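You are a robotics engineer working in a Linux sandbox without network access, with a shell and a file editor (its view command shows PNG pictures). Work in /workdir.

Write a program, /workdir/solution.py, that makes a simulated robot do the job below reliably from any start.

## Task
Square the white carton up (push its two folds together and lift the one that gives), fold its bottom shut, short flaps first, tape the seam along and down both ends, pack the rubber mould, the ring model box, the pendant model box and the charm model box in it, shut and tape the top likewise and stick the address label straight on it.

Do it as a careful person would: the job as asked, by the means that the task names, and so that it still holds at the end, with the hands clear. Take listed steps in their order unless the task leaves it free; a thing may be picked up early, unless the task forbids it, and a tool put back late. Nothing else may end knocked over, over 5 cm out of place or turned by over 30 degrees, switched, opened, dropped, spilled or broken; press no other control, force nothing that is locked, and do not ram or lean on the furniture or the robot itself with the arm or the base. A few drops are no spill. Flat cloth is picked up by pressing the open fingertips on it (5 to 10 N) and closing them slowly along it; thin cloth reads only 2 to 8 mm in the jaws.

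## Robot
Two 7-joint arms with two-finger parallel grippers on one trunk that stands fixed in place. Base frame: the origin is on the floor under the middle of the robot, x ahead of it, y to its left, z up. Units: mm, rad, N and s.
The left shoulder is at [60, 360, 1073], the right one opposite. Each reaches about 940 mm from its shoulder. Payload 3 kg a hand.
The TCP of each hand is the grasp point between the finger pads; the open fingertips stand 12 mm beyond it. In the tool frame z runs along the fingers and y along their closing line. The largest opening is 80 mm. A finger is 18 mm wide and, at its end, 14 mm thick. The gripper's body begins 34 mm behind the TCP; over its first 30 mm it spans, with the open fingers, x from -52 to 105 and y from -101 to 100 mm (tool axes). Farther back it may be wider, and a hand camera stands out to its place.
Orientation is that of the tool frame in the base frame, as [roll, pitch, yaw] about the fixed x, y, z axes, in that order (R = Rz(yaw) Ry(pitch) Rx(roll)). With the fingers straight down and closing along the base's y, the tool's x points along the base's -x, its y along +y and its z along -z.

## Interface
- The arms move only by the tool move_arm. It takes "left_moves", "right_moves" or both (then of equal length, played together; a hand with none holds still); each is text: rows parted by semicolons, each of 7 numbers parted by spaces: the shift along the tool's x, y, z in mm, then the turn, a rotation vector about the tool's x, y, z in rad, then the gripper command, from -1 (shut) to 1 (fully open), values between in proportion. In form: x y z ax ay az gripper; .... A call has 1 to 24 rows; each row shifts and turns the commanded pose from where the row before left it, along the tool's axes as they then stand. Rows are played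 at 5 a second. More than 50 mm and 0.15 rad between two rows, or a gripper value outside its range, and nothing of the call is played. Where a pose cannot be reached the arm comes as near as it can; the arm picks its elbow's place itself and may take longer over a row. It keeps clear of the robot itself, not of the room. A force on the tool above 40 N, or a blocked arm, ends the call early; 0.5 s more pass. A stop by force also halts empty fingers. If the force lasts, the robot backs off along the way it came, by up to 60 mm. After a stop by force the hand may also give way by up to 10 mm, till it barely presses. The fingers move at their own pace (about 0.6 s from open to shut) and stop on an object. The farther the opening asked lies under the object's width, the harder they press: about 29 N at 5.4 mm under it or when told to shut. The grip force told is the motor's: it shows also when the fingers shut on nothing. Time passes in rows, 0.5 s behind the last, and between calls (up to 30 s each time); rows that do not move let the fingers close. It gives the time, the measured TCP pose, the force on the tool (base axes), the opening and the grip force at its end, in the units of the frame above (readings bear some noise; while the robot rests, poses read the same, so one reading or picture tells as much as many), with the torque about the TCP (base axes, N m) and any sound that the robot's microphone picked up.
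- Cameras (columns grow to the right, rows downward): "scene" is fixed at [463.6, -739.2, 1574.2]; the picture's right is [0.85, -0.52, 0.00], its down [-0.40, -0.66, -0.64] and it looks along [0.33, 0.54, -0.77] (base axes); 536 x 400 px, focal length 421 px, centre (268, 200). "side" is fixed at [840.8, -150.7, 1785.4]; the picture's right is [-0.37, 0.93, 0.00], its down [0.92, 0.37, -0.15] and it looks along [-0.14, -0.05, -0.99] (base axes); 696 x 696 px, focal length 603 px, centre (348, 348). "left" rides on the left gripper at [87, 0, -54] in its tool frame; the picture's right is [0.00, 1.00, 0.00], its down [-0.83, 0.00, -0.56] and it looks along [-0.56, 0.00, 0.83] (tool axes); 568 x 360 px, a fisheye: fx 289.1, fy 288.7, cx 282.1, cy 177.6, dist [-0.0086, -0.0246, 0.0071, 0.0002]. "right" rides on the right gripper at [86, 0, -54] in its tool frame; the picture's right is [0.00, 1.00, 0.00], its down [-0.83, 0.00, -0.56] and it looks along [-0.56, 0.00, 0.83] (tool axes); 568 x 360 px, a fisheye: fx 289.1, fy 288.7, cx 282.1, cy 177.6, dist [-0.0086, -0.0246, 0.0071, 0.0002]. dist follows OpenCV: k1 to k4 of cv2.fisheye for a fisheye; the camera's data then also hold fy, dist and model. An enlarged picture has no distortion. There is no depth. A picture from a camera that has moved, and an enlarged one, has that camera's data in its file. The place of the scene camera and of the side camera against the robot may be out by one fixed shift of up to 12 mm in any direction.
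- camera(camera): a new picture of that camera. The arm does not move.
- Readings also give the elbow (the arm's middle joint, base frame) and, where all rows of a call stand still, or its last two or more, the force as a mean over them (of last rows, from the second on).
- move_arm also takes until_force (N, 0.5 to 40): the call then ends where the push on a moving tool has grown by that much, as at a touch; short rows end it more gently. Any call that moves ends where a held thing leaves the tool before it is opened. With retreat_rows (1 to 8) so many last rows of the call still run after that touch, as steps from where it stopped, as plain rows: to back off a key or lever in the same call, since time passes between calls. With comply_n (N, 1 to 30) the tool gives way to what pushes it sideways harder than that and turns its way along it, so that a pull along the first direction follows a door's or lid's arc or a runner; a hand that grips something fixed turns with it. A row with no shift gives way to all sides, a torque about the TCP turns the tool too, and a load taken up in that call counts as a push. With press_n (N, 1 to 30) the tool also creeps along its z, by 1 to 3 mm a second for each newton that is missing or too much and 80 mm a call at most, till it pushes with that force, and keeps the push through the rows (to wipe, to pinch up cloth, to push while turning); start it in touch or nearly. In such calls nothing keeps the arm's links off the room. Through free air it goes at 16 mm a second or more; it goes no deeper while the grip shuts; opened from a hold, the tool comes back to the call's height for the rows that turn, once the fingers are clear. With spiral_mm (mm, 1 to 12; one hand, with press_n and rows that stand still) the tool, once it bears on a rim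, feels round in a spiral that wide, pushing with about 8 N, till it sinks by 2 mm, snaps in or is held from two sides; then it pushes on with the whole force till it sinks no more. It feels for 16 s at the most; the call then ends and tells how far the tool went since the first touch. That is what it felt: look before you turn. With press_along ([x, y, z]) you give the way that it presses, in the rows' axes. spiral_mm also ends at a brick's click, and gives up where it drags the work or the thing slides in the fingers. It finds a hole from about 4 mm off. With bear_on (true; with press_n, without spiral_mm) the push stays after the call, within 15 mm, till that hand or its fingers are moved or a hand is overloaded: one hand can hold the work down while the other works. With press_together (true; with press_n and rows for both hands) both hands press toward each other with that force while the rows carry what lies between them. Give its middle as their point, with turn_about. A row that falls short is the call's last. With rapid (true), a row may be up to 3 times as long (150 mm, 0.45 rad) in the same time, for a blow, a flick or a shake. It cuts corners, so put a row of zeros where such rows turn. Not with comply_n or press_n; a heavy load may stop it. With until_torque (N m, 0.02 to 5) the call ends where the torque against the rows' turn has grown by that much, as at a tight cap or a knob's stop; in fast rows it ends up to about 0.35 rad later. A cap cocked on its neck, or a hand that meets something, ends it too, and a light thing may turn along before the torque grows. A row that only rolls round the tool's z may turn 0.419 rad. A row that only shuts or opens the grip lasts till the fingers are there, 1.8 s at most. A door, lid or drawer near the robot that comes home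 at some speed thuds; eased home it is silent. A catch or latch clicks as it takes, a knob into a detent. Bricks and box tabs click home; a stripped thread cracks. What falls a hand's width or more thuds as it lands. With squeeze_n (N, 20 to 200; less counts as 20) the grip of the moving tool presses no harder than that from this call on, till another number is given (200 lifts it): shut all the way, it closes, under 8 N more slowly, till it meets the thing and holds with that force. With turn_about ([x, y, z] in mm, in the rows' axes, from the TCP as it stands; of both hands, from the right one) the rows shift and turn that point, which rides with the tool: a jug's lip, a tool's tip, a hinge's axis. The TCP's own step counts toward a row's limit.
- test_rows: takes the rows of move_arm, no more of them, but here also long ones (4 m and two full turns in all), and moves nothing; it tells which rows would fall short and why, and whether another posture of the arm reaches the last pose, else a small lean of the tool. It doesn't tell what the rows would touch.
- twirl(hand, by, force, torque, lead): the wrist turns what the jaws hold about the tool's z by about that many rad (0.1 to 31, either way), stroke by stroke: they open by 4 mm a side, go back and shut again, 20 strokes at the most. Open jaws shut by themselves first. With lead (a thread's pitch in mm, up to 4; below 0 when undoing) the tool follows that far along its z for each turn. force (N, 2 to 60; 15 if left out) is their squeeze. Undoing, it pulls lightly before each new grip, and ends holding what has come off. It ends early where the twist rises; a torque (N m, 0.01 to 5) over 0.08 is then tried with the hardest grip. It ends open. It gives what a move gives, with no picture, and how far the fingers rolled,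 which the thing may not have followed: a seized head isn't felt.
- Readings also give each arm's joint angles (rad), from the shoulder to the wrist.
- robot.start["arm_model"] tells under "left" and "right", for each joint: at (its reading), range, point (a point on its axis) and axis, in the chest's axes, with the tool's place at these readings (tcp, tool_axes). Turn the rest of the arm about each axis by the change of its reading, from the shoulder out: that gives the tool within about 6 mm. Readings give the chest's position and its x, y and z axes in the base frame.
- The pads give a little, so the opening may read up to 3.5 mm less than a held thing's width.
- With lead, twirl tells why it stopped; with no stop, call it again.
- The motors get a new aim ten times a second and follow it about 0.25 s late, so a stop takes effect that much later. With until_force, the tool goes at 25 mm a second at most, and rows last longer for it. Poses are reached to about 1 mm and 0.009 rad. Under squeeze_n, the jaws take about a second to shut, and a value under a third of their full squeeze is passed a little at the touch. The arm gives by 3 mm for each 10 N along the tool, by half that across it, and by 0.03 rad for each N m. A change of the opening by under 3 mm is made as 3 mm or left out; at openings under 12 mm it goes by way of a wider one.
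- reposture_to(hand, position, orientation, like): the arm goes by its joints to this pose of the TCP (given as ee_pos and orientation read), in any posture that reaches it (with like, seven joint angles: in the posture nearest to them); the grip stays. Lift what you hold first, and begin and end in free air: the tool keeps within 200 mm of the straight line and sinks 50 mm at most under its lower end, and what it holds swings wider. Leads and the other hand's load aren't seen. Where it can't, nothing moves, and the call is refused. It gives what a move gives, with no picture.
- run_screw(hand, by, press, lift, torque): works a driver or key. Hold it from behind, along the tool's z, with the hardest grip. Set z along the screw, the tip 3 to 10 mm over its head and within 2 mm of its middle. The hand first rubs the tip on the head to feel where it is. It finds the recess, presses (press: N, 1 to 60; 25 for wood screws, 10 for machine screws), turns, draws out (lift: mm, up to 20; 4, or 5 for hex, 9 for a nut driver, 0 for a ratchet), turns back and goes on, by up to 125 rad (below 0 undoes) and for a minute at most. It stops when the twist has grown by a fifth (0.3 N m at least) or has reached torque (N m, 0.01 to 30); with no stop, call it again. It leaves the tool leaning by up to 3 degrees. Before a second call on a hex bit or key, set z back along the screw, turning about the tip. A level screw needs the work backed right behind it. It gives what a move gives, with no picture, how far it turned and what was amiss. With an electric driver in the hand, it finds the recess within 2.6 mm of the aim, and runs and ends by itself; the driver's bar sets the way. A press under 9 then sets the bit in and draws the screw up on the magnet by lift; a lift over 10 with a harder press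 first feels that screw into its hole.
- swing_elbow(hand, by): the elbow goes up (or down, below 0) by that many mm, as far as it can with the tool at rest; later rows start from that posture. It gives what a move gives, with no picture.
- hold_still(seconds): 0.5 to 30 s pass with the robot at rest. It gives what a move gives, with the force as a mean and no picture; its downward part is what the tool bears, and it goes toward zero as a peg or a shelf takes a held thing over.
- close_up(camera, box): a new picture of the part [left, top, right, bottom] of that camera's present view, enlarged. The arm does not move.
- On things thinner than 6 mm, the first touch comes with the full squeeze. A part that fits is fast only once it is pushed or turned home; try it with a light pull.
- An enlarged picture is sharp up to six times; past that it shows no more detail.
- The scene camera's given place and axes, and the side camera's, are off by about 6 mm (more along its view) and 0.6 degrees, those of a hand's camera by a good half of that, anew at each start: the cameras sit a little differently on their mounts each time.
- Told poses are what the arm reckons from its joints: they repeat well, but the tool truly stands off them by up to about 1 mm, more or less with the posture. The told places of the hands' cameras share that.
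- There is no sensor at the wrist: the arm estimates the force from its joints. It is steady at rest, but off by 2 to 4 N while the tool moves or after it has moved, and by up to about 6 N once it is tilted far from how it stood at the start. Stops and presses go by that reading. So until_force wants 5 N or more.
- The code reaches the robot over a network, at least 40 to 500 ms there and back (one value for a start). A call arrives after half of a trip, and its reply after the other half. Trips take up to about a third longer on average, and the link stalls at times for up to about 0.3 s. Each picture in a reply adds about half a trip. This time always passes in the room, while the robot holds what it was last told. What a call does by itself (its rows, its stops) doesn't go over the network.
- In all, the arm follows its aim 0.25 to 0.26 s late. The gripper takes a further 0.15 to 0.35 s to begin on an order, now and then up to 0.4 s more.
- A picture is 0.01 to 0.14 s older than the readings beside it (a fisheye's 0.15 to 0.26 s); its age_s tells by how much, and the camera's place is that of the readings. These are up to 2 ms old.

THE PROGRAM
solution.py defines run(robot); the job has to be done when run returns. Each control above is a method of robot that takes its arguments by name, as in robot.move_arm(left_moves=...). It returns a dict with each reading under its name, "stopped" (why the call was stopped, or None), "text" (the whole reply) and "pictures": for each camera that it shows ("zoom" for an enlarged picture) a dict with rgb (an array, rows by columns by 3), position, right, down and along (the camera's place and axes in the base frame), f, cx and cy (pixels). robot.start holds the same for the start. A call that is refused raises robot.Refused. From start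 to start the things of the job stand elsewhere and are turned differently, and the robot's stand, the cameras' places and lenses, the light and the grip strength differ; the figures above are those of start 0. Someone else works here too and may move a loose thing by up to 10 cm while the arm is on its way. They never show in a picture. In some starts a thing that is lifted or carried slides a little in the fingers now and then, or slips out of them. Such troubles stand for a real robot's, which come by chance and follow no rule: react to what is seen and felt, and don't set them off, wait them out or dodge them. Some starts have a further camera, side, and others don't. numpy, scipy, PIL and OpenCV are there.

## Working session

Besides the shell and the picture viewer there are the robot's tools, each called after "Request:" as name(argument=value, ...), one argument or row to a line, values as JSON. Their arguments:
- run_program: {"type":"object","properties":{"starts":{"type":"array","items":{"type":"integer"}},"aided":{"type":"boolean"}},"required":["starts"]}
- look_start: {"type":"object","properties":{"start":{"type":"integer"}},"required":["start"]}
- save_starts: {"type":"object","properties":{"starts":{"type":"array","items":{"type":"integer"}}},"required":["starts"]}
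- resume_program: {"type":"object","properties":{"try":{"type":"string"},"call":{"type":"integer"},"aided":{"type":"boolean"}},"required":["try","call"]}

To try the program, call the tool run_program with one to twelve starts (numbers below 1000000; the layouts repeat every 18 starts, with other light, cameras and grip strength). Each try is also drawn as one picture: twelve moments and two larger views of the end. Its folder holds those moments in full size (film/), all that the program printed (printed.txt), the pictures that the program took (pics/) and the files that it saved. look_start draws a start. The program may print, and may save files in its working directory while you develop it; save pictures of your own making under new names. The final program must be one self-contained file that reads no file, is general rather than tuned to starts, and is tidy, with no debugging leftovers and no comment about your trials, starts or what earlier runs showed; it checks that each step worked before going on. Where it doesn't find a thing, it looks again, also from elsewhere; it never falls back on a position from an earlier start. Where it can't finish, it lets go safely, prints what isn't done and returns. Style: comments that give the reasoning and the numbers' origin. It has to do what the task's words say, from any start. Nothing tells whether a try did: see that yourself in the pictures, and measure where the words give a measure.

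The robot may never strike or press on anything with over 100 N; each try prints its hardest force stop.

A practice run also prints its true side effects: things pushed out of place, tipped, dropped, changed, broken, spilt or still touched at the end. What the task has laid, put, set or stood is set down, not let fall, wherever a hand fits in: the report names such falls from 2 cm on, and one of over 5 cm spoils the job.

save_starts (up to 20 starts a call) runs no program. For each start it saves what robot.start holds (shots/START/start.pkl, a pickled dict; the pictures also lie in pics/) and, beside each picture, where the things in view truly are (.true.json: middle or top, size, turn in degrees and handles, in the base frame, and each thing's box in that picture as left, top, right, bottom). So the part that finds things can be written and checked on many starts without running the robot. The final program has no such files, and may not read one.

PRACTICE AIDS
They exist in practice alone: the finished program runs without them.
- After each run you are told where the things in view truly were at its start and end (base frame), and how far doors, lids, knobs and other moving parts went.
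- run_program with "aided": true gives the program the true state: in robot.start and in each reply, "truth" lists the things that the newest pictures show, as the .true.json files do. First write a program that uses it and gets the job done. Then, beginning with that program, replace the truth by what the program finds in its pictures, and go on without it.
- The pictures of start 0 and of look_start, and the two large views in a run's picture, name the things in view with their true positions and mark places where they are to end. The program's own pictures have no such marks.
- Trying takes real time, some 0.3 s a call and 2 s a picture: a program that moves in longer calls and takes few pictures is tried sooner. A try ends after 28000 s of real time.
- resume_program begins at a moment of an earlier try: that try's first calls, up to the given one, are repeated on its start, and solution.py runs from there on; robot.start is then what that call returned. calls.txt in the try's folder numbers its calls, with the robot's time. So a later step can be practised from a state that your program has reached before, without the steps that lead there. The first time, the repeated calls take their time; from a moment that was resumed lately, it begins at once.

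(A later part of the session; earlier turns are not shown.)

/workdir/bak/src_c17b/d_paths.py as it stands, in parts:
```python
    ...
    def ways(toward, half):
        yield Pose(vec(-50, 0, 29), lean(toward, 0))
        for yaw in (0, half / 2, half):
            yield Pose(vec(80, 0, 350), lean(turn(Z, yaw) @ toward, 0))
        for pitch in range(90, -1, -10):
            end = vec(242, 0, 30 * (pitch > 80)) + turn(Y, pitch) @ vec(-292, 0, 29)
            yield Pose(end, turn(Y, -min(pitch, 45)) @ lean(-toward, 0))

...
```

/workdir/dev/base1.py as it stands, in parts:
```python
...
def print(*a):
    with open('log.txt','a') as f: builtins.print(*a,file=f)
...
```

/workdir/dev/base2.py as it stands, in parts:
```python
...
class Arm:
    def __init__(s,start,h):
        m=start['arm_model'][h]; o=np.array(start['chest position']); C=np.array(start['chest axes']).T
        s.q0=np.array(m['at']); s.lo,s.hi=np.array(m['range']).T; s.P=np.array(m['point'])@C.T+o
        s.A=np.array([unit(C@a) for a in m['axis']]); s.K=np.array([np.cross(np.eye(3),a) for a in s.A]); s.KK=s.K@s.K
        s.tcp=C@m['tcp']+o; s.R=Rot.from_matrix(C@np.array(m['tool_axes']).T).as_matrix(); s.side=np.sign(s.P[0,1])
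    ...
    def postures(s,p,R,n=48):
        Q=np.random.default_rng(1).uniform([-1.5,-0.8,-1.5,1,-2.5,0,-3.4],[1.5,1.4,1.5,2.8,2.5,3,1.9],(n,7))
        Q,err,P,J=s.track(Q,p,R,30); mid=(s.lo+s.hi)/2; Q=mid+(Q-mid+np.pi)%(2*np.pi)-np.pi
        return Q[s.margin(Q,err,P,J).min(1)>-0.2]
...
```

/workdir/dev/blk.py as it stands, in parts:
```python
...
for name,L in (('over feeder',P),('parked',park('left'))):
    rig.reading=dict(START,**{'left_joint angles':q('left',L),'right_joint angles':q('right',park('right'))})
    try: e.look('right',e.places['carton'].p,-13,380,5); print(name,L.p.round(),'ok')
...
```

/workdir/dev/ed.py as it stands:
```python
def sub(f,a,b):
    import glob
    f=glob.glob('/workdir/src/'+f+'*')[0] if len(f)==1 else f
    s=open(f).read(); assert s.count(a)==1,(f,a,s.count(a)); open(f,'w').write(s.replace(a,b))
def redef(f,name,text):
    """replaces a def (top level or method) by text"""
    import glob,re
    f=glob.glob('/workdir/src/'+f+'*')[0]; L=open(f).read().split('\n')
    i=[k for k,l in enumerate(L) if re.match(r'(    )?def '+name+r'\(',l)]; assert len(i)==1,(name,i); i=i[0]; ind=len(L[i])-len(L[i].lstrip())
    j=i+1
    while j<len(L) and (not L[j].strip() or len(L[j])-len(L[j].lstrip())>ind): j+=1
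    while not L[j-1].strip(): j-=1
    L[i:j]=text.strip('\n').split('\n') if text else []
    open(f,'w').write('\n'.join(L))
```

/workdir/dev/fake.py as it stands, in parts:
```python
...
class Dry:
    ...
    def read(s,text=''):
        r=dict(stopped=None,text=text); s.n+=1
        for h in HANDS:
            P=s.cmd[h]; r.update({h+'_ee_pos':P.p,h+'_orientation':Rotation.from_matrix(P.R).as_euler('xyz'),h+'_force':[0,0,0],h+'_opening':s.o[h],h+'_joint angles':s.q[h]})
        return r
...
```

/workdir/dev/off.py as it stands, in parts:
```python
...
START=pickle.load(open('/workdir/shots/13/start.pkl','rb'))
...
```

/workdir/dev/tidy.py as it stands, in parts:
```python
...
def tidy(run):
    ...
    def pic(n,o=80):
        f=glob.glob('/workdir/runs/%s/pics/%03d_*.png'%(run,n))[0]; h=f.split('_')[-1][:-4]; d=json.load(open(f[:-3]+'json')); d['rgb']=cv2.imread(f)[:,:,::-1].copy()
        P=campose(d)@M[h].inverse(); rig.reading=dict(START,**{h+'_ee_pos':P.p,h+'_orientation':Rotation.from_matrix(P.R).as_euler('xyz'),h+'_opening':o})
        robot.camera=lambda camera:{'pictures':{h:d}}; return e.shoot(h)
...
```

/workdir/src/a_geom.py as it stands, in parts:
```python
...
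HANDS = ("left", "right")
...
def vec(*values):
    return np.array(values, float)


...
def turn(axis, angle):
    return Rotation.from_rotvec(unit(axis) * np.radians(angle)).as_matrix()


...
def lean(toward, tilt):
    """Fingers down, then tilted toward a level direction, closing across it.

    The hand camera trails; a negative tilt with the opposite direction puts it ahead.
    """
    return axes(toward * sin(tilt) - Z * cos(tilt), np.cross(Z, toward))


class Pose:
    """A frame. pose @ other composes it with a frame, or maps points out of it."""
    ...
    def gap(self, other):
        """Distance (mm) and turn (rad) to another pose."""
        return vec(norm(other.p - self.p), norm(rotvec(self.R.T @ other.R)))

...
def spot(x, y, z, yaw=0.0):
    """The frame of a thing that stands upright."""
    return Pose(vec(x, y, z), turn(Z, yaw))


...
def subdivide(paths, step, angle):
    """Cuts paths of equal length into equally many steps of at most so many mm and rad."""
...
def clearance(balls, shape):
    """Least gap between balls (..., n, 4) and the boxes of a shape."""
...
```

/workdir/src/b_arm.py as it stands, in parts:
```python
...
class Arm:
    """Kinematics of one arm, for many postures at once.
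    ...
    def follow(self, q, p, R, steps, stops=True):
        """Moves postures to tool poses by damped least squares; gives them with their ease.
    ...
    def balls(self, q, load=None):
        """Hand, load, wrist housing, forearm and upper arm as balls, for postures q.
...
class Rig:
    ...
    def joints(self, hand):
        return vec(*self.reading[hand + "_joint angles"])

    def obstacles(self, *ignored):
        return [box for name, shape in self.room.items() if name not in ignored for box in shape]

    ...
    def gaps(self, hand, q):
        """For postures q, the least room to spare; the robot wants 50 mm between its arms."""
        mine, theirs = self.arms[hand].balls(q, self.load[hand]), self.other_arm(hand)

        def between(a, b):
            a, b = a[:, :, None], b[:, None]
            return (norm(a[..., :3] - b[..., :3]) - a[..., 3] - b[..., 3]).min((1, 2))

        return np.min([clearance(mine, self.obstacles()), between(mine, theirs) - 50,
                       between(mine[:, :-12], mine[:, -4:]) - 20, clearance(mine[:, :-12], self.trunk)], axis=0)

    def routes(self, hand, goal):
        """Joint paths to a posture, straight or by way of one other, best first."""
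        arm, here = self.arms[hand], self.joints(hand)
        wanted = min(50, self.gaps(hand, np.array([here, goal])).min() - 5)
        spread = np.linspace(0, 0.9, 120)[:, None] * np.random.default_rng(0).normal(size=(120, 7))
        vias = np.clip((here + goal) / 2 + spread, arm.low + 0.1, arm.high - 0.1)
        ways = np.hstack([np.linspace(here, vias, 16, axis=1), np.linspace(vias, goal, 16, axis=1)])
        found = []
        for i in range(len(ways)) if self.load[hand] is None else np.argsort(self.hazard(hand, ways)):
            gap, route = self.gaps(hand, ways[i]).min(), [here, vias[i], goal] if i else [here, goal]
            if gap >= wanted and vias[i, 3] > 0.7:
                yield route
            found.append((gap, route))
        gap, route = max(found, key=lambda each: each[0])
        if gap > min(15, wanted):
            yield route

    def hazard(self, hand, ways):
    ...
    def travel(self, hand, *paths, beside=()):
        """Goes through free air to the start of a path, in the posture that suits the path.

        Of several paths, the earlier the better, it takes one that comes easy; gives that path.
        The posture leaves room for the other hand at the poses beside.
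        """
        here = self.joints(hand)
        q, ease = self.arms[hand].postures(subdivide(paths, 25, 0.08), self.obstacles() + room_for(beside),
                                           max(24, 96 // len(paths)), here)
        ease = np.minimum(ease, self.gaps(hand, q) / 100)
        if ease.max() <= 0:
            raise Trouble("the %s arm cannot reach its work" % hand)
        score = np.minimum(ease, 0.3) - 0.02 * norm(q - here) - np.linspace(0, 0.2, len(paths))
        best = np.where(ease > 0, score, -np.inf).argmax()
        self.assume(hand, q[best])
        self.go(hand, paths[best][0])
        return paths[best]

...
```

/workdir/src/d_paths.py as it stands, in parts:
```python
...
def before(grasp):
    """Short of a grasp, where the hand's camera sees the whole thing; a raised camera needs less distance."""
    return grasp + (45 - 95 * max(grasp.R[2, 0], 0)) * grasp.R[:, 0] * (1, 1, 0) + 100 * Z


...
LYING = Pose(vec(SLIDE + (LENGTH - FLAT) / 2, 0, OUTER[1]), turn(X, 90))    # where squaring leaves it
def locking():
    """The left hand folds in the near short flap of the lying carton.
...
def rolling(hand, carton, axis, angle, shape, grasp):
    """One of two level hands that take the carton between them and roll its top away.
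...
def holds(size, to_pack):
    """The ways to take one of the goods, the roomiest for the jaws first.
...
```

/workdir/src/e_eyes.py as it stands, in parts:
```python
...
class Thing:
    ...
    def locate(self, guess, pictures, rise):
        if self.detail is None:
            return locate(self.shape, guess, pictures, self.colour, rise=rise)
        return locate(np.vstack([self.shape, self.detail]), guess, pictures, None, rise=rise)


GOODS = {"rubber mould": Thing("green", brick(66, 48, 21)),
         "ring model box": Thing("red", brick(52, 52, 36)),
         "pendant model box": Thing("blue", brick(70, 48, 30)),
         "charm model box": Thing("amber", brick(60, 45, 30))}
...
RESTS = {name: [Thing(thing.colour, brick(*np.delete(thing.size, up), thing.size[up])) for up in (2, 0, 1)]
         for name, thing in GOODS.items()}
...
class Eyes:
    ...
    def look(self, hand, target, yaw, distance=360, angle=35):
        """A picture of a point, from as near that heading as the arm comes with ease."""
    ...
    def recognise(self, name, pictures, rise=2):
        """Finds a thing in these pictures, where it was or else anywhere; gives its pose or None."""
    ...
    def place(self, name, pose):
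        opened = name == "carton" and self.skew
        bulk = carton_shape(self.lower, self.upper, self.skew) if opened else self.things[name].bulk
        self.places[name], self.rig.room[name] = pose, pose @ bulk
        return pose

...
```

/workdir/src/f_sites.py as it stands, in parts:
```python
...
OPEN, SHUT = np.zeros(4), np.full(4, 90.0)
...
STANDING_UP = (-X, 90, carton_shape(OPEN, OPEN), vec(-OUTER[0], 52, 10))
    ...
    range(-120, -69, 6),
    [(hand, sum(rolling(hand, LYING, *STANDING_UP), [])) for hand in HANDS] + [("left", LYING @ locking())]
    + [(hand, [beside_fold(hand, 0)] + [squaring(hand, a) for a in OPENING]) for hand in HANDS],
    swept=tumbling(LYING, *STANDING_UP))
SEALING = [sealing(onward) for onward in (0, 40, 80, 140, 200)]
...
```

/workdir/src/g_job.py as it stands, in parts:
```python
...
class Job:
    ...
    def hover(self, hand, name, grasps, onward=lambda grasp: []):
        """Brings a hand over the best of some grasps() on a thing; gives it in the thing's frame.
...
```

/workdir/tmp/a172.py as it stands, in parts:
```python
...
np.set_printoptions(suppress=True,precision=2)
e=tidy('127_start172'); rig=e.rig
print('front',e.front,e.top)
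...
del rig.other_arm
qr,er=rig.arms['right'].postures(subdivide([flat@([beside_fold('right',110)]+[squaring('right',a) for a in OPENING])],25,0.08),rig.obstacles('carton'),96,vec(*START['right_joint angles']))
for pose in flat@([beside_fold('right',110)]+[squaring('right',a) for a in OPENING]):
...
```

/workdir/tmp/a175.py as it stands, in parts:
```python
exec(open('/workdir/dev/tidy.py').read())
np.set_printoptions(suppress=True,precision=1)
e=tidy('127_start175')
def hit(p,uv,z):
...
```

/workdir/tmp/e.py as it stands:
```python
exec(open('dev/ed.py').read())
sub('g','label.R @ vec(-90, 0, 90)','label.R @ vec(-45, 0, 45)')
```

```bash
cd /workdir && cat dev/off.py; sed -n 120,150p dev/dbg.py; cat dev/goods_drops.py; cat dev/e0.py; grep -n "def clearance" -A22 src/a_geom.py; grep -n "def shown" -A16 src/c_sight.py;  grep -n "def locate" -A22 src/c_sight.py; grep -n "def best_fit" -A16 src/c_sight.py
```

```text
import glob,pickle,time
exec(''.join(open(f).read() for f in sorted(glob.glob('/workdir/src/*.py'))))
np.set_printoptions(suppress=True,linewidth=200,precision=2)
START=pickle.load(open('/workdir/shots/13/start.pkl','rb'))
ARMS={h:Arm(START,h) for h in HANDS}
TABLE=boxes((365,1200,-1500,1500,0,740))[0]
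def rate(h,paths,tries=48,blocks=None):
    return ARMS[h].postures(subdivide(paths,50,.2),blocks or [TABLE],tries)
SURV=(0,2,3,5,6,7,9,10,12,14)
def truth(s):
    import json
    T={t['name']:t for f in glob.glob(f'/workdir/shots/{s%18}/pics/*.true.json') for t in json.load(open(f))['things']}
    if s%18==7: T['white carton']=dict(centre=[744,-300,742],yaw=-127)
    return T
PAL={'bench':(40,70,110),'white':(255,255,255),'dark':(60,60,60),'green':(0,200,0),'red':(0,0,255),'blue':(255,60,0),'amber':(0,200,255)}
def classes(p): return np.uint8(sum(p.colours[k][...,None]*np.array(v) for k,v in PAL.items())*p.seen[...,None])

class Fake:
    class Refused(Exception): pass
    def __init__(s): s.start=START
def replay(f):
    """runs Eyes.survey on saved pictures"""
    D=pickle.load(open(f,'rb')); robot=Fake(); rig=Rig(robot); eyes=Eyes(rig); T={}
    def look_round(h):
        out=[]
        for d in D:
            if d['hand']==h:
                rig.reading=d['reading']; robot.camera=lambda camera:{'pictures':{h:d}}; out.append(eyes.shoot(h)); T.update({t['name']:t for t in d['truth'] or []})
        return out
    eyes.look_round=look_round; rig.park=rig.shift=lambda *a,**k:0; rig.travel=lambda h,*p:p[0]; rig.touch=lambda *a:Pose(vec(0,0,752.5))
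    eyes.survey(); return eyes,T
def drawroom(room,extra=(),name=''):
    im=np.full((330,480,3),255,np.uint8); px=lambda P:np.int32(np.stack([(520-P[...,1])/2.9,(1200-P[...,0])/2.9],-1))
    for n,sh in room.items():
        for c in sh: cv2.fillConvexPoly(im,cv2.convexHull(px(c)),{'bench':(170,200,230),'neighbours':(220,220,220),'carton':(255,255,255),'leaflet':(150,150,150),'feeder':(0,0,0)}.get(n) or PAL[THINGS[n].colour])
    for sh,col in extra:
        for c in sh: cv2.polylines(im,[cv2.convexHull(px(c))],True,col)
    cv2.putText(im,str(name),(3,20),0,.7,(0,0,255),2); return im
def grid(ims,n):
    ims=list(ims)+[0*ims[0]]*(-len(ims)%n); cv2.imwrite('/workdir/tmp/m.png',np.vstack([np.hstack(ims[i:i+n]) for i in range(0,len(ims),n)]))
def overlay(p,shapes,im=None):
    im=p.rgb[:,:,::-1].copy() if im is None else im; im=np.uint8(im*(0.5+0.5*p.seen[...,None]))
    for sh in shapes: cv2.drawContours(im,cv2.findContours(np.uint8(p.outline(sh)),cv2.RETR_EXTERNAL,1)[0],-1,(255,0,255))
    return im[::-1,::-1]
def world(s):
    d=pickle.load(open(f'/workdir/tmp/rooms/{s}.pkl','rb')); rig=Rig(Fake()); e=Eyes(rig); rig.room=d['room']; e.places={n:Pose(*v) for n,v in d['places'].items()}; e.front,e.right,e.left=d['edges']; e.top=740
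    return rig,e,Planner(rig,e)
def unplain(o):
    if isinstance(o,tuple) and len(o)==3 and isinstance(o[0],str) and o[0]=='@G': return Thing(*o[1])
    if isinstance(o,tuple) and len(o)==3 and isinstance(o[0],str) and o[0]=='@P': return Pose(o[1],o[2])
    if isinstance(o,tuple) and len(o)==3 and isinstance(o[0],str): return [OPEN,SHUT,ERECTING,FLIPPING,FILLING,ADDRESSING,*SEALING][o[1]] if o[0]=='@C' else tuple(unplain(o[1]))
    if isinstance(o,dict): return {k:unplain(v) for k,v in o.items()}
    if isinstance(o,list): return [unplain(v) for v in o]
    return o
def shots(run,*ns):
    """rebuilds eyes and pictures from saved shots (call numbers; all if none)"""
    d=sorted(glob.glob(f'/workdir/runs/{run}*'),key=len)[0]; out=[]
    for f in [f'{d}/shot_{n:04d}.pkl' for n in ns] or sorted(glob.glob(d+'/shot_*')):
        s=pickle.load(open(f,'rb')); robot=Fake(); rig=Rig(robot); e=Eyes(rig); vars(e).update(unplain(s['eyes'])); rig.room=s['room']; rig.reading=s['reading']; rig.load=s['load']
        robot.camera=lambda camera:{'pictures':{camera:s}}; p=e.shoot(s['hand']); p.truth={t['name']:t for t in s['truth']}; p.n=int(f[-8:-4]); p.eyes=e; out.append(p)
    return e,out
def half(im,k=.6): return cv2.resize(im,None,fx=k,fy=k,interpolation=cv2.INTER_AREA)
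def marks(p,shape,colour=None,im=None,k=1,crop=True):
    im=np.uint8(255*(p.rgb[:,:,::-1]/255.)**.7*(0.5+0.5*p.seen[...,None])); u,n,st=p.edges(shape,colour,2); q=p.project(rim(shape)[0][u])
    im=cv2.resize(im,None,fx=2,fy=2)
    for a,ok in zip(q,st.max(1)>.35): cv2.circle(im,tuple(np.int32(2*a+1)),1,(0,255,0) if ok else (0,0,255),-1)
    if len(q):
        c=(q.min(0)+q.max(0)); r=np.ptp(q,axis=0).max()+40; im=cv2.getRectSubPix(im,(int(2*r),int(2*r)),tuple(map(float,c)))
    return cv2.resize(im[::-1,::-1],(int(400*k),)*2,interpolation=cv2.INTER_AREA)
def truestate(T,near):
    """true centre, yaw, skew, flap angles by name"""
    W={n.split()[2]:t for n,t in T.items() if n.endswith(' wall')}
    if 'white carton' in T: W['front']=T['white carton']
    c=[(vec(*W[a]['centre'])+W[b]['centre'])/2 for a,b in (('left','right'),('front','back')) if a in W and b in W]
    return (np.mean(c,0).round(1) if c else None),T.get('white carton',{}).get('yaw'),[t['now'] for n,t in W.items() if n in('left','right')][:1],{''.join(w[0] for w in n.replace('back','K').split()[2:4]):round(t['now']) for n,t in T.items() if n.endswith('flap') and abs(t['now'])>.9}
_fit=fit; SH=[]
def fit(*a):
    r=_fit(*a); SH.append(int(100*r[1])); return r
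def resurvey(run,first=0):
    d=sorted(glob.glob(f'/workdir/runs/{run}*'),key=len)[0]; D=[pickle.load(open(f,'rb')) for f in sorted(glob.glob(d+'/shot_*'))[first:first+8]]
    f='/tmp/sv_%s.pkl'%run; pickle.dump(D,open(f,'wb')); return replay(f)
    ck=pickle.loads(zlib.decompress(base64.b64decode(CK))) if CK else dict(i=0,n=0,state={})
    robot=Counted(robot,ck['n'])
    try:
        job=Job(robot); DBG['job']=job
        for k,v in ck['state'].items(): vars(parts(job)[k]).update(unplain(v))
        for i,(name,step) in list(enumerate(job.steps))[ck['i']:UNTIL]:
            t=time.time(); print('==',i,name,'#%d'%robot.n,'t=%.0f'%job.rig.reading['time']); DBG['oops']=0
            if not job.attempt(step): job.leave_off(); print('GAVE UP',name); return
            pickle.dump(dict(i=i+1,n=robot.n,state={k:plain({a:b for a,b in vars(o).items() if a not in SKIP}) for k,o in parts(job).items()}),open('ck_%02d.pkl'%(i+1),'wb'))
        UNTIL<99 or job.leave_off(); after(job); print('DONE #%d'%robot.n,'t=%.0f'%job.rig.reading['time'])
    except Enough: print('ENOUGH')
    except Exception: print('#%d'%robot.n,''.join(l for l in traceback.format_exc().splitlines(True) if '^^' not in l and 'File' not in l)[-900:]); st('fail'); snap('scene','fail',DBG['job'].eyes.places['carton'].p if 'carton' in DBG['job'].eyes.places else None,350)

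def truestate():
    T={t['name']:t for t in DBG.get('last',[])}; W={n.split()[2]:t for n,t in T.items() if n.endswith(' wall')}
    if not T: return ''
    if 'white carton' in T: W['front']=T['white carton']
    c=[(vec(*W[a]['centre'])+W[b]['centre'])/2 for a,b in (('left','right'),('front','back')) if a in W and b in W]
    return 'TRUE %s y%s sk%s %s'%((np.mean(c,0).round(1) if c else None),T.get('white carton',{}).get('yaw'),[t['now'] for n,t in W.items() if n in('left','right')][:1],' '.join(''.join(w[0] for w in n.replace('back','K').split()[2:4])+str(round(t['now'])) for n,t in sorted(T.items()) if n.endswith('flap') and abs(t['now'])>.9))

def gr(tag):
    rig=DBG['rig']; c=DBG['job'].carton; f=lambda P:c.inverse()@P@GUN_GRIP.inverse(); a,m=f(rig.aim['right']),f(rig.pose('right'))
    print(tag,'aim',(a.p-LID*Z).round(),'dev',(m.p-a.p).round(1),'sw %.0f'%np.degrees(np.arctan2(-m.R[0,0],-m.R[2,0])),'F',(rig.force('right')@c.R).round(1),'o%.1f'%rig.opening('right'),'L',(rig.force('left')@c.R).round())

class Enough(BaseException): pass
OOPS=3
def oops():
    import sys
    job=DBG['job']; print('OOPS #%d'%job.rig.robot.n,sys.exc_info()[0].__name__,'/'.join('%s'%f.name for f in traceback.extract_tb(sys.exc_info()[2])[1:])); st('fail')
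    snap('scene','fail',job.eyes.places['carton'].p if 'carton' in job.eyes.places else None,350); DBG['oops']+=1
    if DBG['oops']>=OOPS: raise Enough
OOPS=7; UNTIL=10; KEEP=False
DONE=set()
def drop(s,h):
    st('  INJECT',[h]); s.grip(h,80); s.go(h,s.aim[h],rest=3); s.grip(h,0); raise Trouble('injected drop')
_pick=Job.pick
def pick(s,h,n,*a):
    g=_pick(s,h,n,*a); key=n if h=='right' else 'left'
    if n in GOODS and key not in DONE:
        DONE.add(key); print('  DROP',h,n)
        if h=='right' and 'ring' in n: DBG['count']=1
        else: drop(s.rig,h)
    return g
Job.pick=pick
_hop2=Rig.hop
def hop2(s,h,q):
    ok=_hop2(s,h,q)
    if ok and DBG.get('count') and h in DBG['job'].held: DBG['count']=0; drop(s,h)
    return ok
Rig.hop=hop2
def setup(robot):
    rig=Rig(robot)
    rig.room={'table':Block(spot(765,0,0),(800,3000,740)),'leaflet':Block(spot(900,-190,740,0),(193,420,265),True),'feeder':Block(spot(735,122,740,29),(150,120,78))}
    return rig
def clasp(side,roll,tilt,gap,height):
    """carton frame; side=+1 left. roll about y by which the carton has turned"""
    body=Pose(height*Z,turn(Y,roll))
    return (body@Pose(vec(0,side*(78.5+gap),-25),lean(-side*Y,90-tilt))).back(12)+side*Y*9*abs(sin(tilt))
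167:def clearance(balls, shape):
168-    """Least gap between balls (..., n, 4) and the boxes of a shape."""
169-    least = np.full(balls.shape[:-2], 1e3)
170-    for corners in shape:
171-        sides = corners[[4, 2, 1]] - corners[0]
172-        beyond = np.abs((balls[..., :3] - corners.mean(0)) @ unit(sides).T) - norm(sides) / 2
173-        away = norm(np.maximum(beyond, 0)) + np.minimum(beyond.max(-1), 0)
174-        least = np.minimum(least, (away - balls[..., 3]).min(-1, initial=1e3))
175-    return least
176-
177-
178-def distances(points, shape):
179-    return clearance(np.insert(points, 3, 0, axis=-1)[..., None, :], shape)
180-
181-
182-def carried(p, R, balls):
183-    """Balls given in a frame, for each of several places (p, R) of that frame."""
184-    centres = balls[:, :3] @ np.swapaxes(R, -1, -2) + p[..., None, :]
185-    return np.concatenate([centres, np.broadcast_to(balls[:, 3:], centres.shape[:-1] + (1,))], -1)
186-
187-
230:def shown(pictures, points, *colours):
231-    """For a table of points, the share of the pictures seeing them that show such colours."""
232-    both = 0
233-    for picture in pictures:
234-        both += sample(np.dstack([picture.share(*colours) * picture.seen, picture.seen]), picture.project(points))
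235-    return both[..., 0] / (both[..., 1] + 0.05)
236-
237-
238-def stretch(counts, share):
239-    """First and last index of the run of counts that most exceeds a share of their greatest."""
240-    total = np.append(0, np.cumsum(counts - share * counts.max()))
241-    end = np.argmax(total - np.minimum.accumulate(total))
242-    return [total[:end].argmin(), end - 1]
243-
244-
245-def search(shape, pictures, colour, z, taken, ground):
246-    """The poses at which a shape's top best covers a colour, with the colours of the ground round it.
180:def locate(shape, guess, pictures, colour, reach=8, rise=0):
181-    """Fits the pose of a shape that stands upright, its height within rise."""
182-    swing = min(np.degrees(reach / norm(shape[..., :2]).max()), 20)
183-    numbers, share = fit(lambda v: spot(*v) @ shape, vec(*guess.p, guess.yaw),
184-                         vec(reach, reach, rise, swing), pictures, colour)
185-    return spot(*numbers), share
186-
187-
188-def match(parts, guesses, pictures, z):
189-    """Fits the pose of a thing that may rest any way up at a height, by painting it over the pictures.
190-
191-    Its parts are convex and listed from its underside up, each with its corners and a vote for
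192-    some colours; all others vote -1. Gives the pose, and for each part its pixels' votes and number.
193-    """
194-    corners = np.vstack([part for part, _ in parts])
195-    middle = Pose(corners.mean(0))
196-    tables = [np.array([sum((vote + 1) * picture.share(colour) for colour, vote in votes.items()) - 1
197-                        for _, votes in parts]) * picture.seen for picture in pictures]
198-
199-    def tally(pose):
200-        total = 0
201-        for picture, table in zip(pictures, tables):
202-            canvas = np.zeros(picture.seen.shape, np.uint8)
168:def best_fit(fits, least):
169-    """The first of some fits that is plainly right, else the best if it reaches that share."""
170-    best = None
171-    plain = least + 0.2
172-    for found, share in fits:
173-        if share > least:
174-            best, least = found, share
175-        if share > plain:
176-            break
177-    return best
178-
179-
180-def locate(shape, guess, pictures, colour, reach=8, rise=0):
181-    """Fits the pose of a shape that stands upright, its height within rise."""
182-    swing = min(np.degrees(reach / norm(shape[..., :2]).max()), 20)
183-    numbers, share = fit(lambda v: spot(*v) @ shape, vec(*guess.p, guess.yaw),
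184-                         vec(reach, reach, rise, swing), pictures, colour)
```

```bash
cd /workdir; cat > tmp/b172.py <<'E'
exec(open('/workdir/dev/tidy.py').read())
np.set_printoptions(suppress=True,precision=2,linewidth=200)
e=tidy('127_start172'); rig=e.rig
S=pickle.load(open('shots/172/start.pkl','rb')); print(S['chest position'],START['chest position'])
L=Arm(S,'left'); print(L.shoulder,L.low,L.high)
e.lower,e.upper,e.skew=OPEN,OPEN,90
base=Pose(vec(482,-367,818.5),turn(Z,-113)@turn(X,90))
for d in (-40,-20,0,10,20,30,40):
    r=e.place('carton',base+d*base.R[:,0]); path=subdivide([r@locking()],25,0.08)
    out=[]
    for here in (vec(0.43,0.32,0.69,1.86,-0.33,0.72,0.27),vec(1.45,.27,-.42,1.87,.14,.69,0)):
        q,ease=L.postures(path,rig.obstacles(),96,here); out.append((ease[0].round(2)))
    qq=q; es=[]
    for pose in path[0]:
        qq,now=L.follow(qq,pose.p[None],pose.R[None],4); es.append(now[0])
    print(d,out,q[0],'end',qq[0],np.round(es[::4],2))
E
python3 tmp/b172.py
```

```text
[-0.0, -0.0, 1073.1] [-0.1, 0.1, 1073.0]
[  59.86  360.02 1073.1 ] [-2.86 -1.73 -2.86  0.1  -2.86 -0.58 -3.65] [2.86 1.73 2.86 3.04 2.86 3.12 2.08]
-40 [np.float64(0.19), np.float64(0.19)] [-0.47  0.98  1.43  2.13  1.38  0.33  0.6 ] end [-0.03  1.4   1.1   1.69  2.66  0.53 -0.82] [0.51 0.51 0.43 0.38 0.22 0.26 0.29]
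-20 [np.float64(0.16), np.float64(0.16)] [-0.42  1.02  1.43  2.1   1.4   0.28  0.57] end [ 0.02  1.42  1.11  1.65  2.69  0.53 -0.84] [0.45 0.47 0.39 0.34 0.18 0.25 0.26]
0 [np.float64(0.13), np.float64(0.13)] [-0.37  1.07  1.44  2.06  1.41  0.22  0.54] end [ 0.06  1.44  1.11  1.6   2.71  0.53 -0.87] [0.4  0.42 0.35 0.31 0.14 0.23 0.23]
10 [np.float64(0.12), np.float64(0.12)] [-0.34  1.09  1.45  2.04  1.42  0.2   0.52] end [ 0.09  1.45  1.11  1.57  2.73  0.53 -0.88] [0.38 0.4  0.33 0.29 0.12 0.22 0.21]
20 [np.float64(0.1), np.float64(0.1)] [-0.32  1.11  1.45  2.02  1.43  0.17  0.51] end [ 0.11  1.46  1.12  1.55  2.74  0.53 -0.9 ] [0.35 0.37 0.32 0.27 0.1  0.21 0.2 ]
30 [np.float64(-0.05), np.float64(-0.05)] [ 1.03  0.35 -0.21  2.05  2.06  1.06  0.69] end [ 0.13  1.48  1.13  1.52  2.75  0.52 -0.92] [ 0.3   0.17  0.06  0.02 -0.01 -0.03  0.06]
40 [np.float64(-0.01), np.float64(-0.01)] [-1.28 -0.71  2.    2.09  2.36  1.41  0.92] end [-1.82 -0.93  2.76  1.58  2.76  0.79  0.56] [-0.01 -0.13 -0.21 -0.22 -0.23 -0.13 -1.  ]
```

```bash
cd /workdir; cat > tmp/b175.py <<'E'
exec(open('/workdir/dev/tidy.py').read())
np.set_printoptions(suppress=True,precision=2,linewidth=200)
e=tidy('127_start175'); rig=e.rig
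e.lower,e.upper,e.skew=SHUT,OPEN.copy(),90
e.place('carton',spot(573.7,-62.5,789.8,-18.1)); del rig.room['rubber mould']
e.place('ring model box',spot(461,133,740,-87))
e.pic(582); look=rig.pose('right'); e.pic(613); hover=rig.pose('right')
R=rig.arms['right']; L=rig.arms['left']
qp=L.postures([[Pose(vec(420,380,1180),lean(X,0))]],[],48,vec(*START['left_joint angles']))[0][0]
del rig.other_arm, rig.travel
seeds=np.random.default_rng(1).uniform([-1.5,-0.8,-1.5,1,-2.5,0,-3.4],[1.5,1.4,1.5,2.8,2.5,3,1.9],(40,7))
ql,el=R.follow(seeds,np.tile(look.p,(40,1)),np.tile(look.R,(40,1,1)),30)
place=e.places['ring model box']
g=min(holds(e.things['ring model box'].size,True),key=lambda g:before(place@g).gap(hover)@(1,100))
path=place@[before(g),g]; print(path[0].p,hover.p,path[1].p)
for here in ql[el>0.3][:8]:
    rig.reading=dict(rig.reading,**{'right_joint angles':here,'left_joint angles':qp})
    q,ease=R.postures(subdivide([path],25,0.08),rig.obstacles(),96,here)
    route=next(rig.routes('right',q[0]),None)
    hops=[x for a,b in zip(route,route[1:]) for x in np.linspace(a,b,int(np.abs(b-a).max()/0.8)+2)[1:]]
    way=np.vstack([np.linspace(a,b,40) for a,b in zip(route,route[1:])])
    c=clearance(R.balls(way),rig.room['carton'])
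    B=R.balls(q); per=[clearance(B[:,i:i+1],rig.room['carton'])[0] for i in range(B.shape[1])]
    print(here,'->',q[0],ease,'goal gap',rig.gaps('right',q),'ball',np.argmin(per),len(per),'n',len(route),len(hops),'min carton gap %.0f at %.2f'%(c.min(),c.argmin()/len(c)))
E
python3 tmp/b175.py; awk '$1>=494 && $1<=516' runs/127_start175/calls.txt | awk '{printf "%s:%s:%s ", $1,$2,substr($4,1,4)}'
```

```text
[459.55 160.68 879.  ] [458.3  157.68 879.33] [461.59 121.76 779.  ]
[0.03 0.41 0.47 1.49 0.08 1.54 0.79] -> [ 0.34  1.26  1.23  1.22 -1.24  1.89 -3.31] [0.21] goal gap [-1.07] ball 9 32 n 2 6 min carton gap 21 at 0.65
[-0.05  0.43  0.58  1.49  0.04  1.54  0.82] -> [ 0.34  1.26  1.23  1.22 -1.24  1.89 -3.31] [0.21] goal gap [-1.07] ball 9 32 n 2 6 min carton gap 25 at 0.68
[-0.5   0.83  1.34  1.47 -0.47  1.63  1.15] -> [ 0.34  1.26  1.23  1.22 -1.24  1.89 -3.31] [0.21] goal gap [-1.07] ball 9 32 n 2 6 min carton gap 37 at 0.70
[ 0.84  0.43 -0.54  1.47  0.43  1.61  0.57] -> [ 0.34  1.26  1.23  1.22 -1.24  1.89 -3.31] [0.21] goal gap [-1.07] ball 9 32 n 3 6 min carton gap -1 at 0.29
[-0.43  0.67  1.15  1.48 -0.29  1.57  1.04] -> [ 0.34  1.26  1.23  1.22 -1.24  1.89 -3.31] [0.21] goal gap [-1.07] ball 9 32 n 2 6 min carton gap 39 at 0.72
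[0.33 0.38 0.1  1.49 0.21 1.56 0.71] -> [ 0.34  1.26  1.23  1.22 -1.24  1.89 -3.31] [0.21] goal gap [-1.07] ball 9 32 n 2 6 min carton gap 9 at 0.40
[-0.35  0.58  1.    1.49 -0.18  1.55  0.97] -> [ 0.34  1.26  1.23  1.22 -1.24  1.89 -3.31] [0.21] goal gap [-1.07] ball 9 32 n 2 6 min carton gap 37 at 0.70
[0.05 0.41 0.45 1.49 0.09 1.54 0.79] -> [ 0.34  1.26  1.23  1.22 -1.24  1.89 -3.31] [0.21] goal gap [-1.07] ball 9 32 n 2 6 min carton gap 19 at 0.65
494:964.5:move 495:964.8:came 496:966.5:move 497:968.3:repo 498:970.3:repo 499:971.3:move 500:973.9:repo 501:975.9:repo 502:978.3:repo 503:980.3:repo 504:982.2:repo 505:983.2:move 506:983.5:came 507:985.7:move 508:987.9:move 509:990.1:move 510:992.2:move 511:994.3:repo 512:996.1:repo 513:998.0:repo 514:999.9:repo 515:1000.9:move 516:1001.2:came 
```

```bash
cd /workdir && python3 - <<'E'
exec(open('dev/ed.py').read())
sub('b','''        """For postures q, the least room to spare; the robot wants 50 mm between its arms."""''','''        """For postures q, the room to spare from each thing; the robot wants 50 mm between its arms."""''')
sub('b','''        return np.min([clearance(mine, self.obstacles()), between(mine, theirs) - 50,
                       between(mine[:, :-12], mine[:, -4:]) - 20, clearance(mine[:, :-12], self.trunk)], axis=0)
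''','''        return np.array([*(clearance(mine, shape) for shape in self.room.values()), between(mine, theirs) - 50,
                         between(mine[:, :-12], mine[:, -4:]) - 20, clearance(mine[:, :-12], self.trunk)])
''')
sub('b','''        """Joint paths to a posture, straight or by way of one other, best first."""
        arm, here = self.arms[hand], self.joints(hand)
        wanted = min(50, self.gaps(hand, np.array([here, goal])).min() - 5)
''','''        """Joint paths to a posture, straight or by way of one other, best first.

        A good one keeps 50 mm from each thing, or about as much from it as its ends do.
        """
        arm, here = self.arms[hand], self.joints(hand)
        wanted = np.minimum(50, self.gaps(hand, np.array([here, goal])).min(1) - 5)
''')
sub('b','''            gap, route = self.gaps(hand, ways[i]).min(), [here, vias[i], goal] if i else [here, goal]
            if gap >= wanted and vias[i, 3] > 0.7:
                yield route
            found.append((gap, route))
        gap, route = max(found, key=lambda each: each[0])
        if gap > min(15, wanted):
            yield route
''','''            gaps, route = self.gaps(hand, ways[i]).min(1), [here, vias[i], goal] if i else [here, goal]
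            lack = max(wanted - gaps) + 100 * (vias[i, 3] < 0.7)        # a stretched elbow is the last resort
            if lack <= 0:
                yield route
            elif gaps.min() > min(15, *wanted):
                found.append((lack, route))
        yield from (route for _, route in sorted(found, key=lambda each: each[0])[:8])
''')
sub('b','self.gaps(hand, q) / 100)','self.gaps(hand, q).min(0) / 100)')
sub('f','''    [(hand, sum(rolling(hand, LYING, *STANDING_UP), [])) for hand in HANDS] + [("left", LYING @ locking())]
''','''    [(hand, sum(rolling(hand, LYING, *STANDING_UP), [])) for hand in HANDS]
    + [("left", (LYING + drift * X) @ locking()) for drift in (30, 0)]      # truing it up slides it along
''')
E
grep -n "\.gaps(" src/b_arm.py src/g_job.py src/e_eyes.py dev/dbg.py
sed -i "s/rig.gaps('right',q)/dict(zip([*rig.room,'other','self','trunk'],rig.gaps('right',q)[:,0].round())) if here is first else ''/; s/^for here in ql\[el>0.3\]\[:8\]:/H=list(ql[el>0.3][:8]); first=H[0]\nfor here in H:/" tmp/b175.py; python3 tmp/b175.py
cat > tmp/a169.py <<'E'
exec(open('/workdir/dev/tidy.py').read())
np.set_printoptions(suppress=True,precision=2,linewidth=200)
e=tidy('127_start169'); name='rubber mould'
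for ns,at in (((112,118),spot(680,-110,740,-50)),((189,193),spot(649,-101,740,-48))):
    P=[e.pic(n) for n in ns]
    for yaw0 in (0,20):
        print(ns,[(tuple(t.size.astype(int).tolist()),round(t.locate(at@spot(0,0,0,yaw+yaw0),P,2)[1],2)) for t in RESTS[name] for yaw in (0,90)])
for n,nm in (((121,125),'x'),): pass
for nm,ns in (('ring model box',(118,193)),('charm model box',(118,193)),('pendant model box',(112,118)),('pendant model box',(189,193))):
    P=[e.pic(n) for n in ns]; r=e.recognise(nm,P); print(nm,r and r.p,r and GOODS[nm].locate(r,P,2)[1])
E
python3 tmp/a169.py; awk '$1>=150 && $1<=235' runs/127_start169/calls.txt | awk '{printf "%s:%s ", $1,substr($4,1,4)}'; ls tmp/rooms | head -30 | tr '\n' ' '
```

```text
src/b_arm.py:254:        wanted = np.minimum(50, self.gaps(hand, np.array([here, goal])).min(1) - 5)
src/b_arm.py:260:            gaps, route = self.gaps(hand, ways[i]).min(1), [here, vias[i], goal] if i else [here, goal]
src/b_arm.py:285:        ease = np.minimum(ease, self.gaps(hand, q).min(0) / 100)
[459.55 160.68 879.  ] [458.3  157.68 879.33] [461.59 121.76 779.  ]
[0.03 0.41 0.47 1.49 0.08 1.54 0.79] -> [ 0.34  1.26  1.23  1.22 -1.24  1.89 -3.31] [0.21] goal gap {'bench': np.float64(127.0), 'neighbours': np.float64(193.0), 'carton': np.float64(102.0), 'gun': np.float64(429.0), 'feeder': np.float64(144.0), 'ring model box': np.float64(92.0), 'pendant model box': np.float64(97.0), 'charm model box': np.float64(149.0), 'leaflet': np.float64(338.0), 'other': np.float64(-1.0), 'self': np.float64(384.0), 'trunk': np.float64(232.0)} ball 9 32 n 3 6 min carton gap 54 at 0.69
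[-0.05  0.43  0.58  1.49  0.04  1.54  0.82] -> [ 0.34  1.26  1.23  1.22 -1.24  1.89 -3.31] [0.21] goal gap  ball 9 32 n 3 6 min carton gap 54 at 0.70
[-0.5   0.83  1.34  1.47 -0.47  1.63  1.15] -> [ 0.34  1.26  1.23  1.22 -1.24  1.89 -3.31] [0.21] goal gap  ball 9 32 n 3 6 min carton gap 57 at 0.74
[ 0.84  0.43 -0.54  1.47  0.43  1.61  0.57] -> [ 0.34  1.26  1.23  1.22 -1.24  1.89 -3.31] [0.21] goal gap  ball 9 32 n 3 6 min carton gap 54 at 0.84
[-0.43  0.67  1.15  1.48 -0.29  1.57  1.04] -> [ 0.34  1.26  1.23  1.22 -1.24  1.89 -3.31] [0.21] goal gap  ball 9 32 n 3 6 min carton gap 58 at 0.74
[0.33 0.38 0.1  1.49 0.21 1.56 0.71] -> [ 0.34  1.26  1.23  1.22 -1.24  1.89 -3.31] [0.21] goal gap  ball 9 32 n 3 6 min carton gap 55 at 0.79
[-0.35  0.58  1.    1.49 -0.18  1.55  0.97] -> [ 0.34  1.26  1.23  1.22 -1.24  1.89 -3.31] [0.21] goal gap  ball 9 32 n 3 6 min carton gap 57 at 0.74
[0.05 0.41 0.45 1.49 0.09 1.54 0.79] -> [ 0.34  1.26  1.23  1.22 -1.24  1.89 -3.31] [0.21] goal gap  ball 9 32 n 3 6 min carton gap 54 at 0.69
(112, 118) [((66, 48, 21), np.float64(0.3)), ((66, 48, 21), np.float64(0.62)), ((48, 21, 66), np.float64(0.19)), ((48, 21, 66), np.float64(0.49)), ((66, 21, 48), np.float64(0.29)), ((66, 21, 48), np.float64(0.93))]
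(112, 118) [((66, 48, 21), np.float64(0.3)), ((66, 48, 21), np.float64(0.62)), ((48, 21, 66), np.float64(0.54)), ((48, 21, 66), np.float64(0.48)), ((66, 21, 48), np.float64(0.31)), ((66, 21, 48), np.float64(0.93))]
(189, 193) [((66, 48, 21), np.float64(0.24)), ((66, 48, 21), np.float64(0.56)), ((48, 21, 66), np.float64(0.2)), ((48, 21, 66), np.float64(0.32)), ((66, 21, 48), np.float64(0.22)), ((66, 21, 48), np.float64(0.57))]
(189, 193) [((66, 48, 21), np.float64(0.19)), ((66, 48, 21), np.float64(0.62)), ((48, 21, 66), np.float64(0.18)), ((48, 21, 66), np.float64(0.38)), ((66, 21, 48), np.float64(0.25)), ((66, 21, 48), np.float64(0.58))]
ring model box [779.13 107.01 740.  ] 0.9302325581395349
charm model box [791.66  16.55 740.  ] 0.9411764705882353
pendant model box [598.38 -94.25 740.  ] 0.9285714285714286
pendant model box [597.33 -92.17 740.  ] 0.734375
150:came 151:repo 152:repo 153:repo 154:move 155:came 156:repo 157:repo 158:repo 159:move 160:came 161:repo 162:repo 163:move 164:came 165:repo 166:move 167:came 168:repo 169:move 170:came 171:repo 172:move 173:came 174:move 175:repo 176:repo 177:repo 178:move 179:came 180:repo 181:repo 182:repo 183:move 184:came 185:repo 186:repo 187:move 188:came 189:repo 190:repo 191:move 192:came 193:repo 194:repo 195:repo 196:move 197:came 198:repo 199:repo 200:repo 201:move 202:came 203:repo 204:repo 205:move 206:came 207:repo 208:repo 209:move 210:came 211:hold 212:repo 213:repo 214:move 215:repo 216:move 217:came 218:repo 219:move 220:came 221:repo 222:move 223:repo 224:repo 225:move 226:came 227:repo 228:move 229:came 230:repo 231:move 232:came 233:repo 234:move 235:came 0.pkl 10.pkl 12.pkl 14.pkl 2.pkl 3.pkl 5.pkl 6.pkl 7.pkl 9.pkl 
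```

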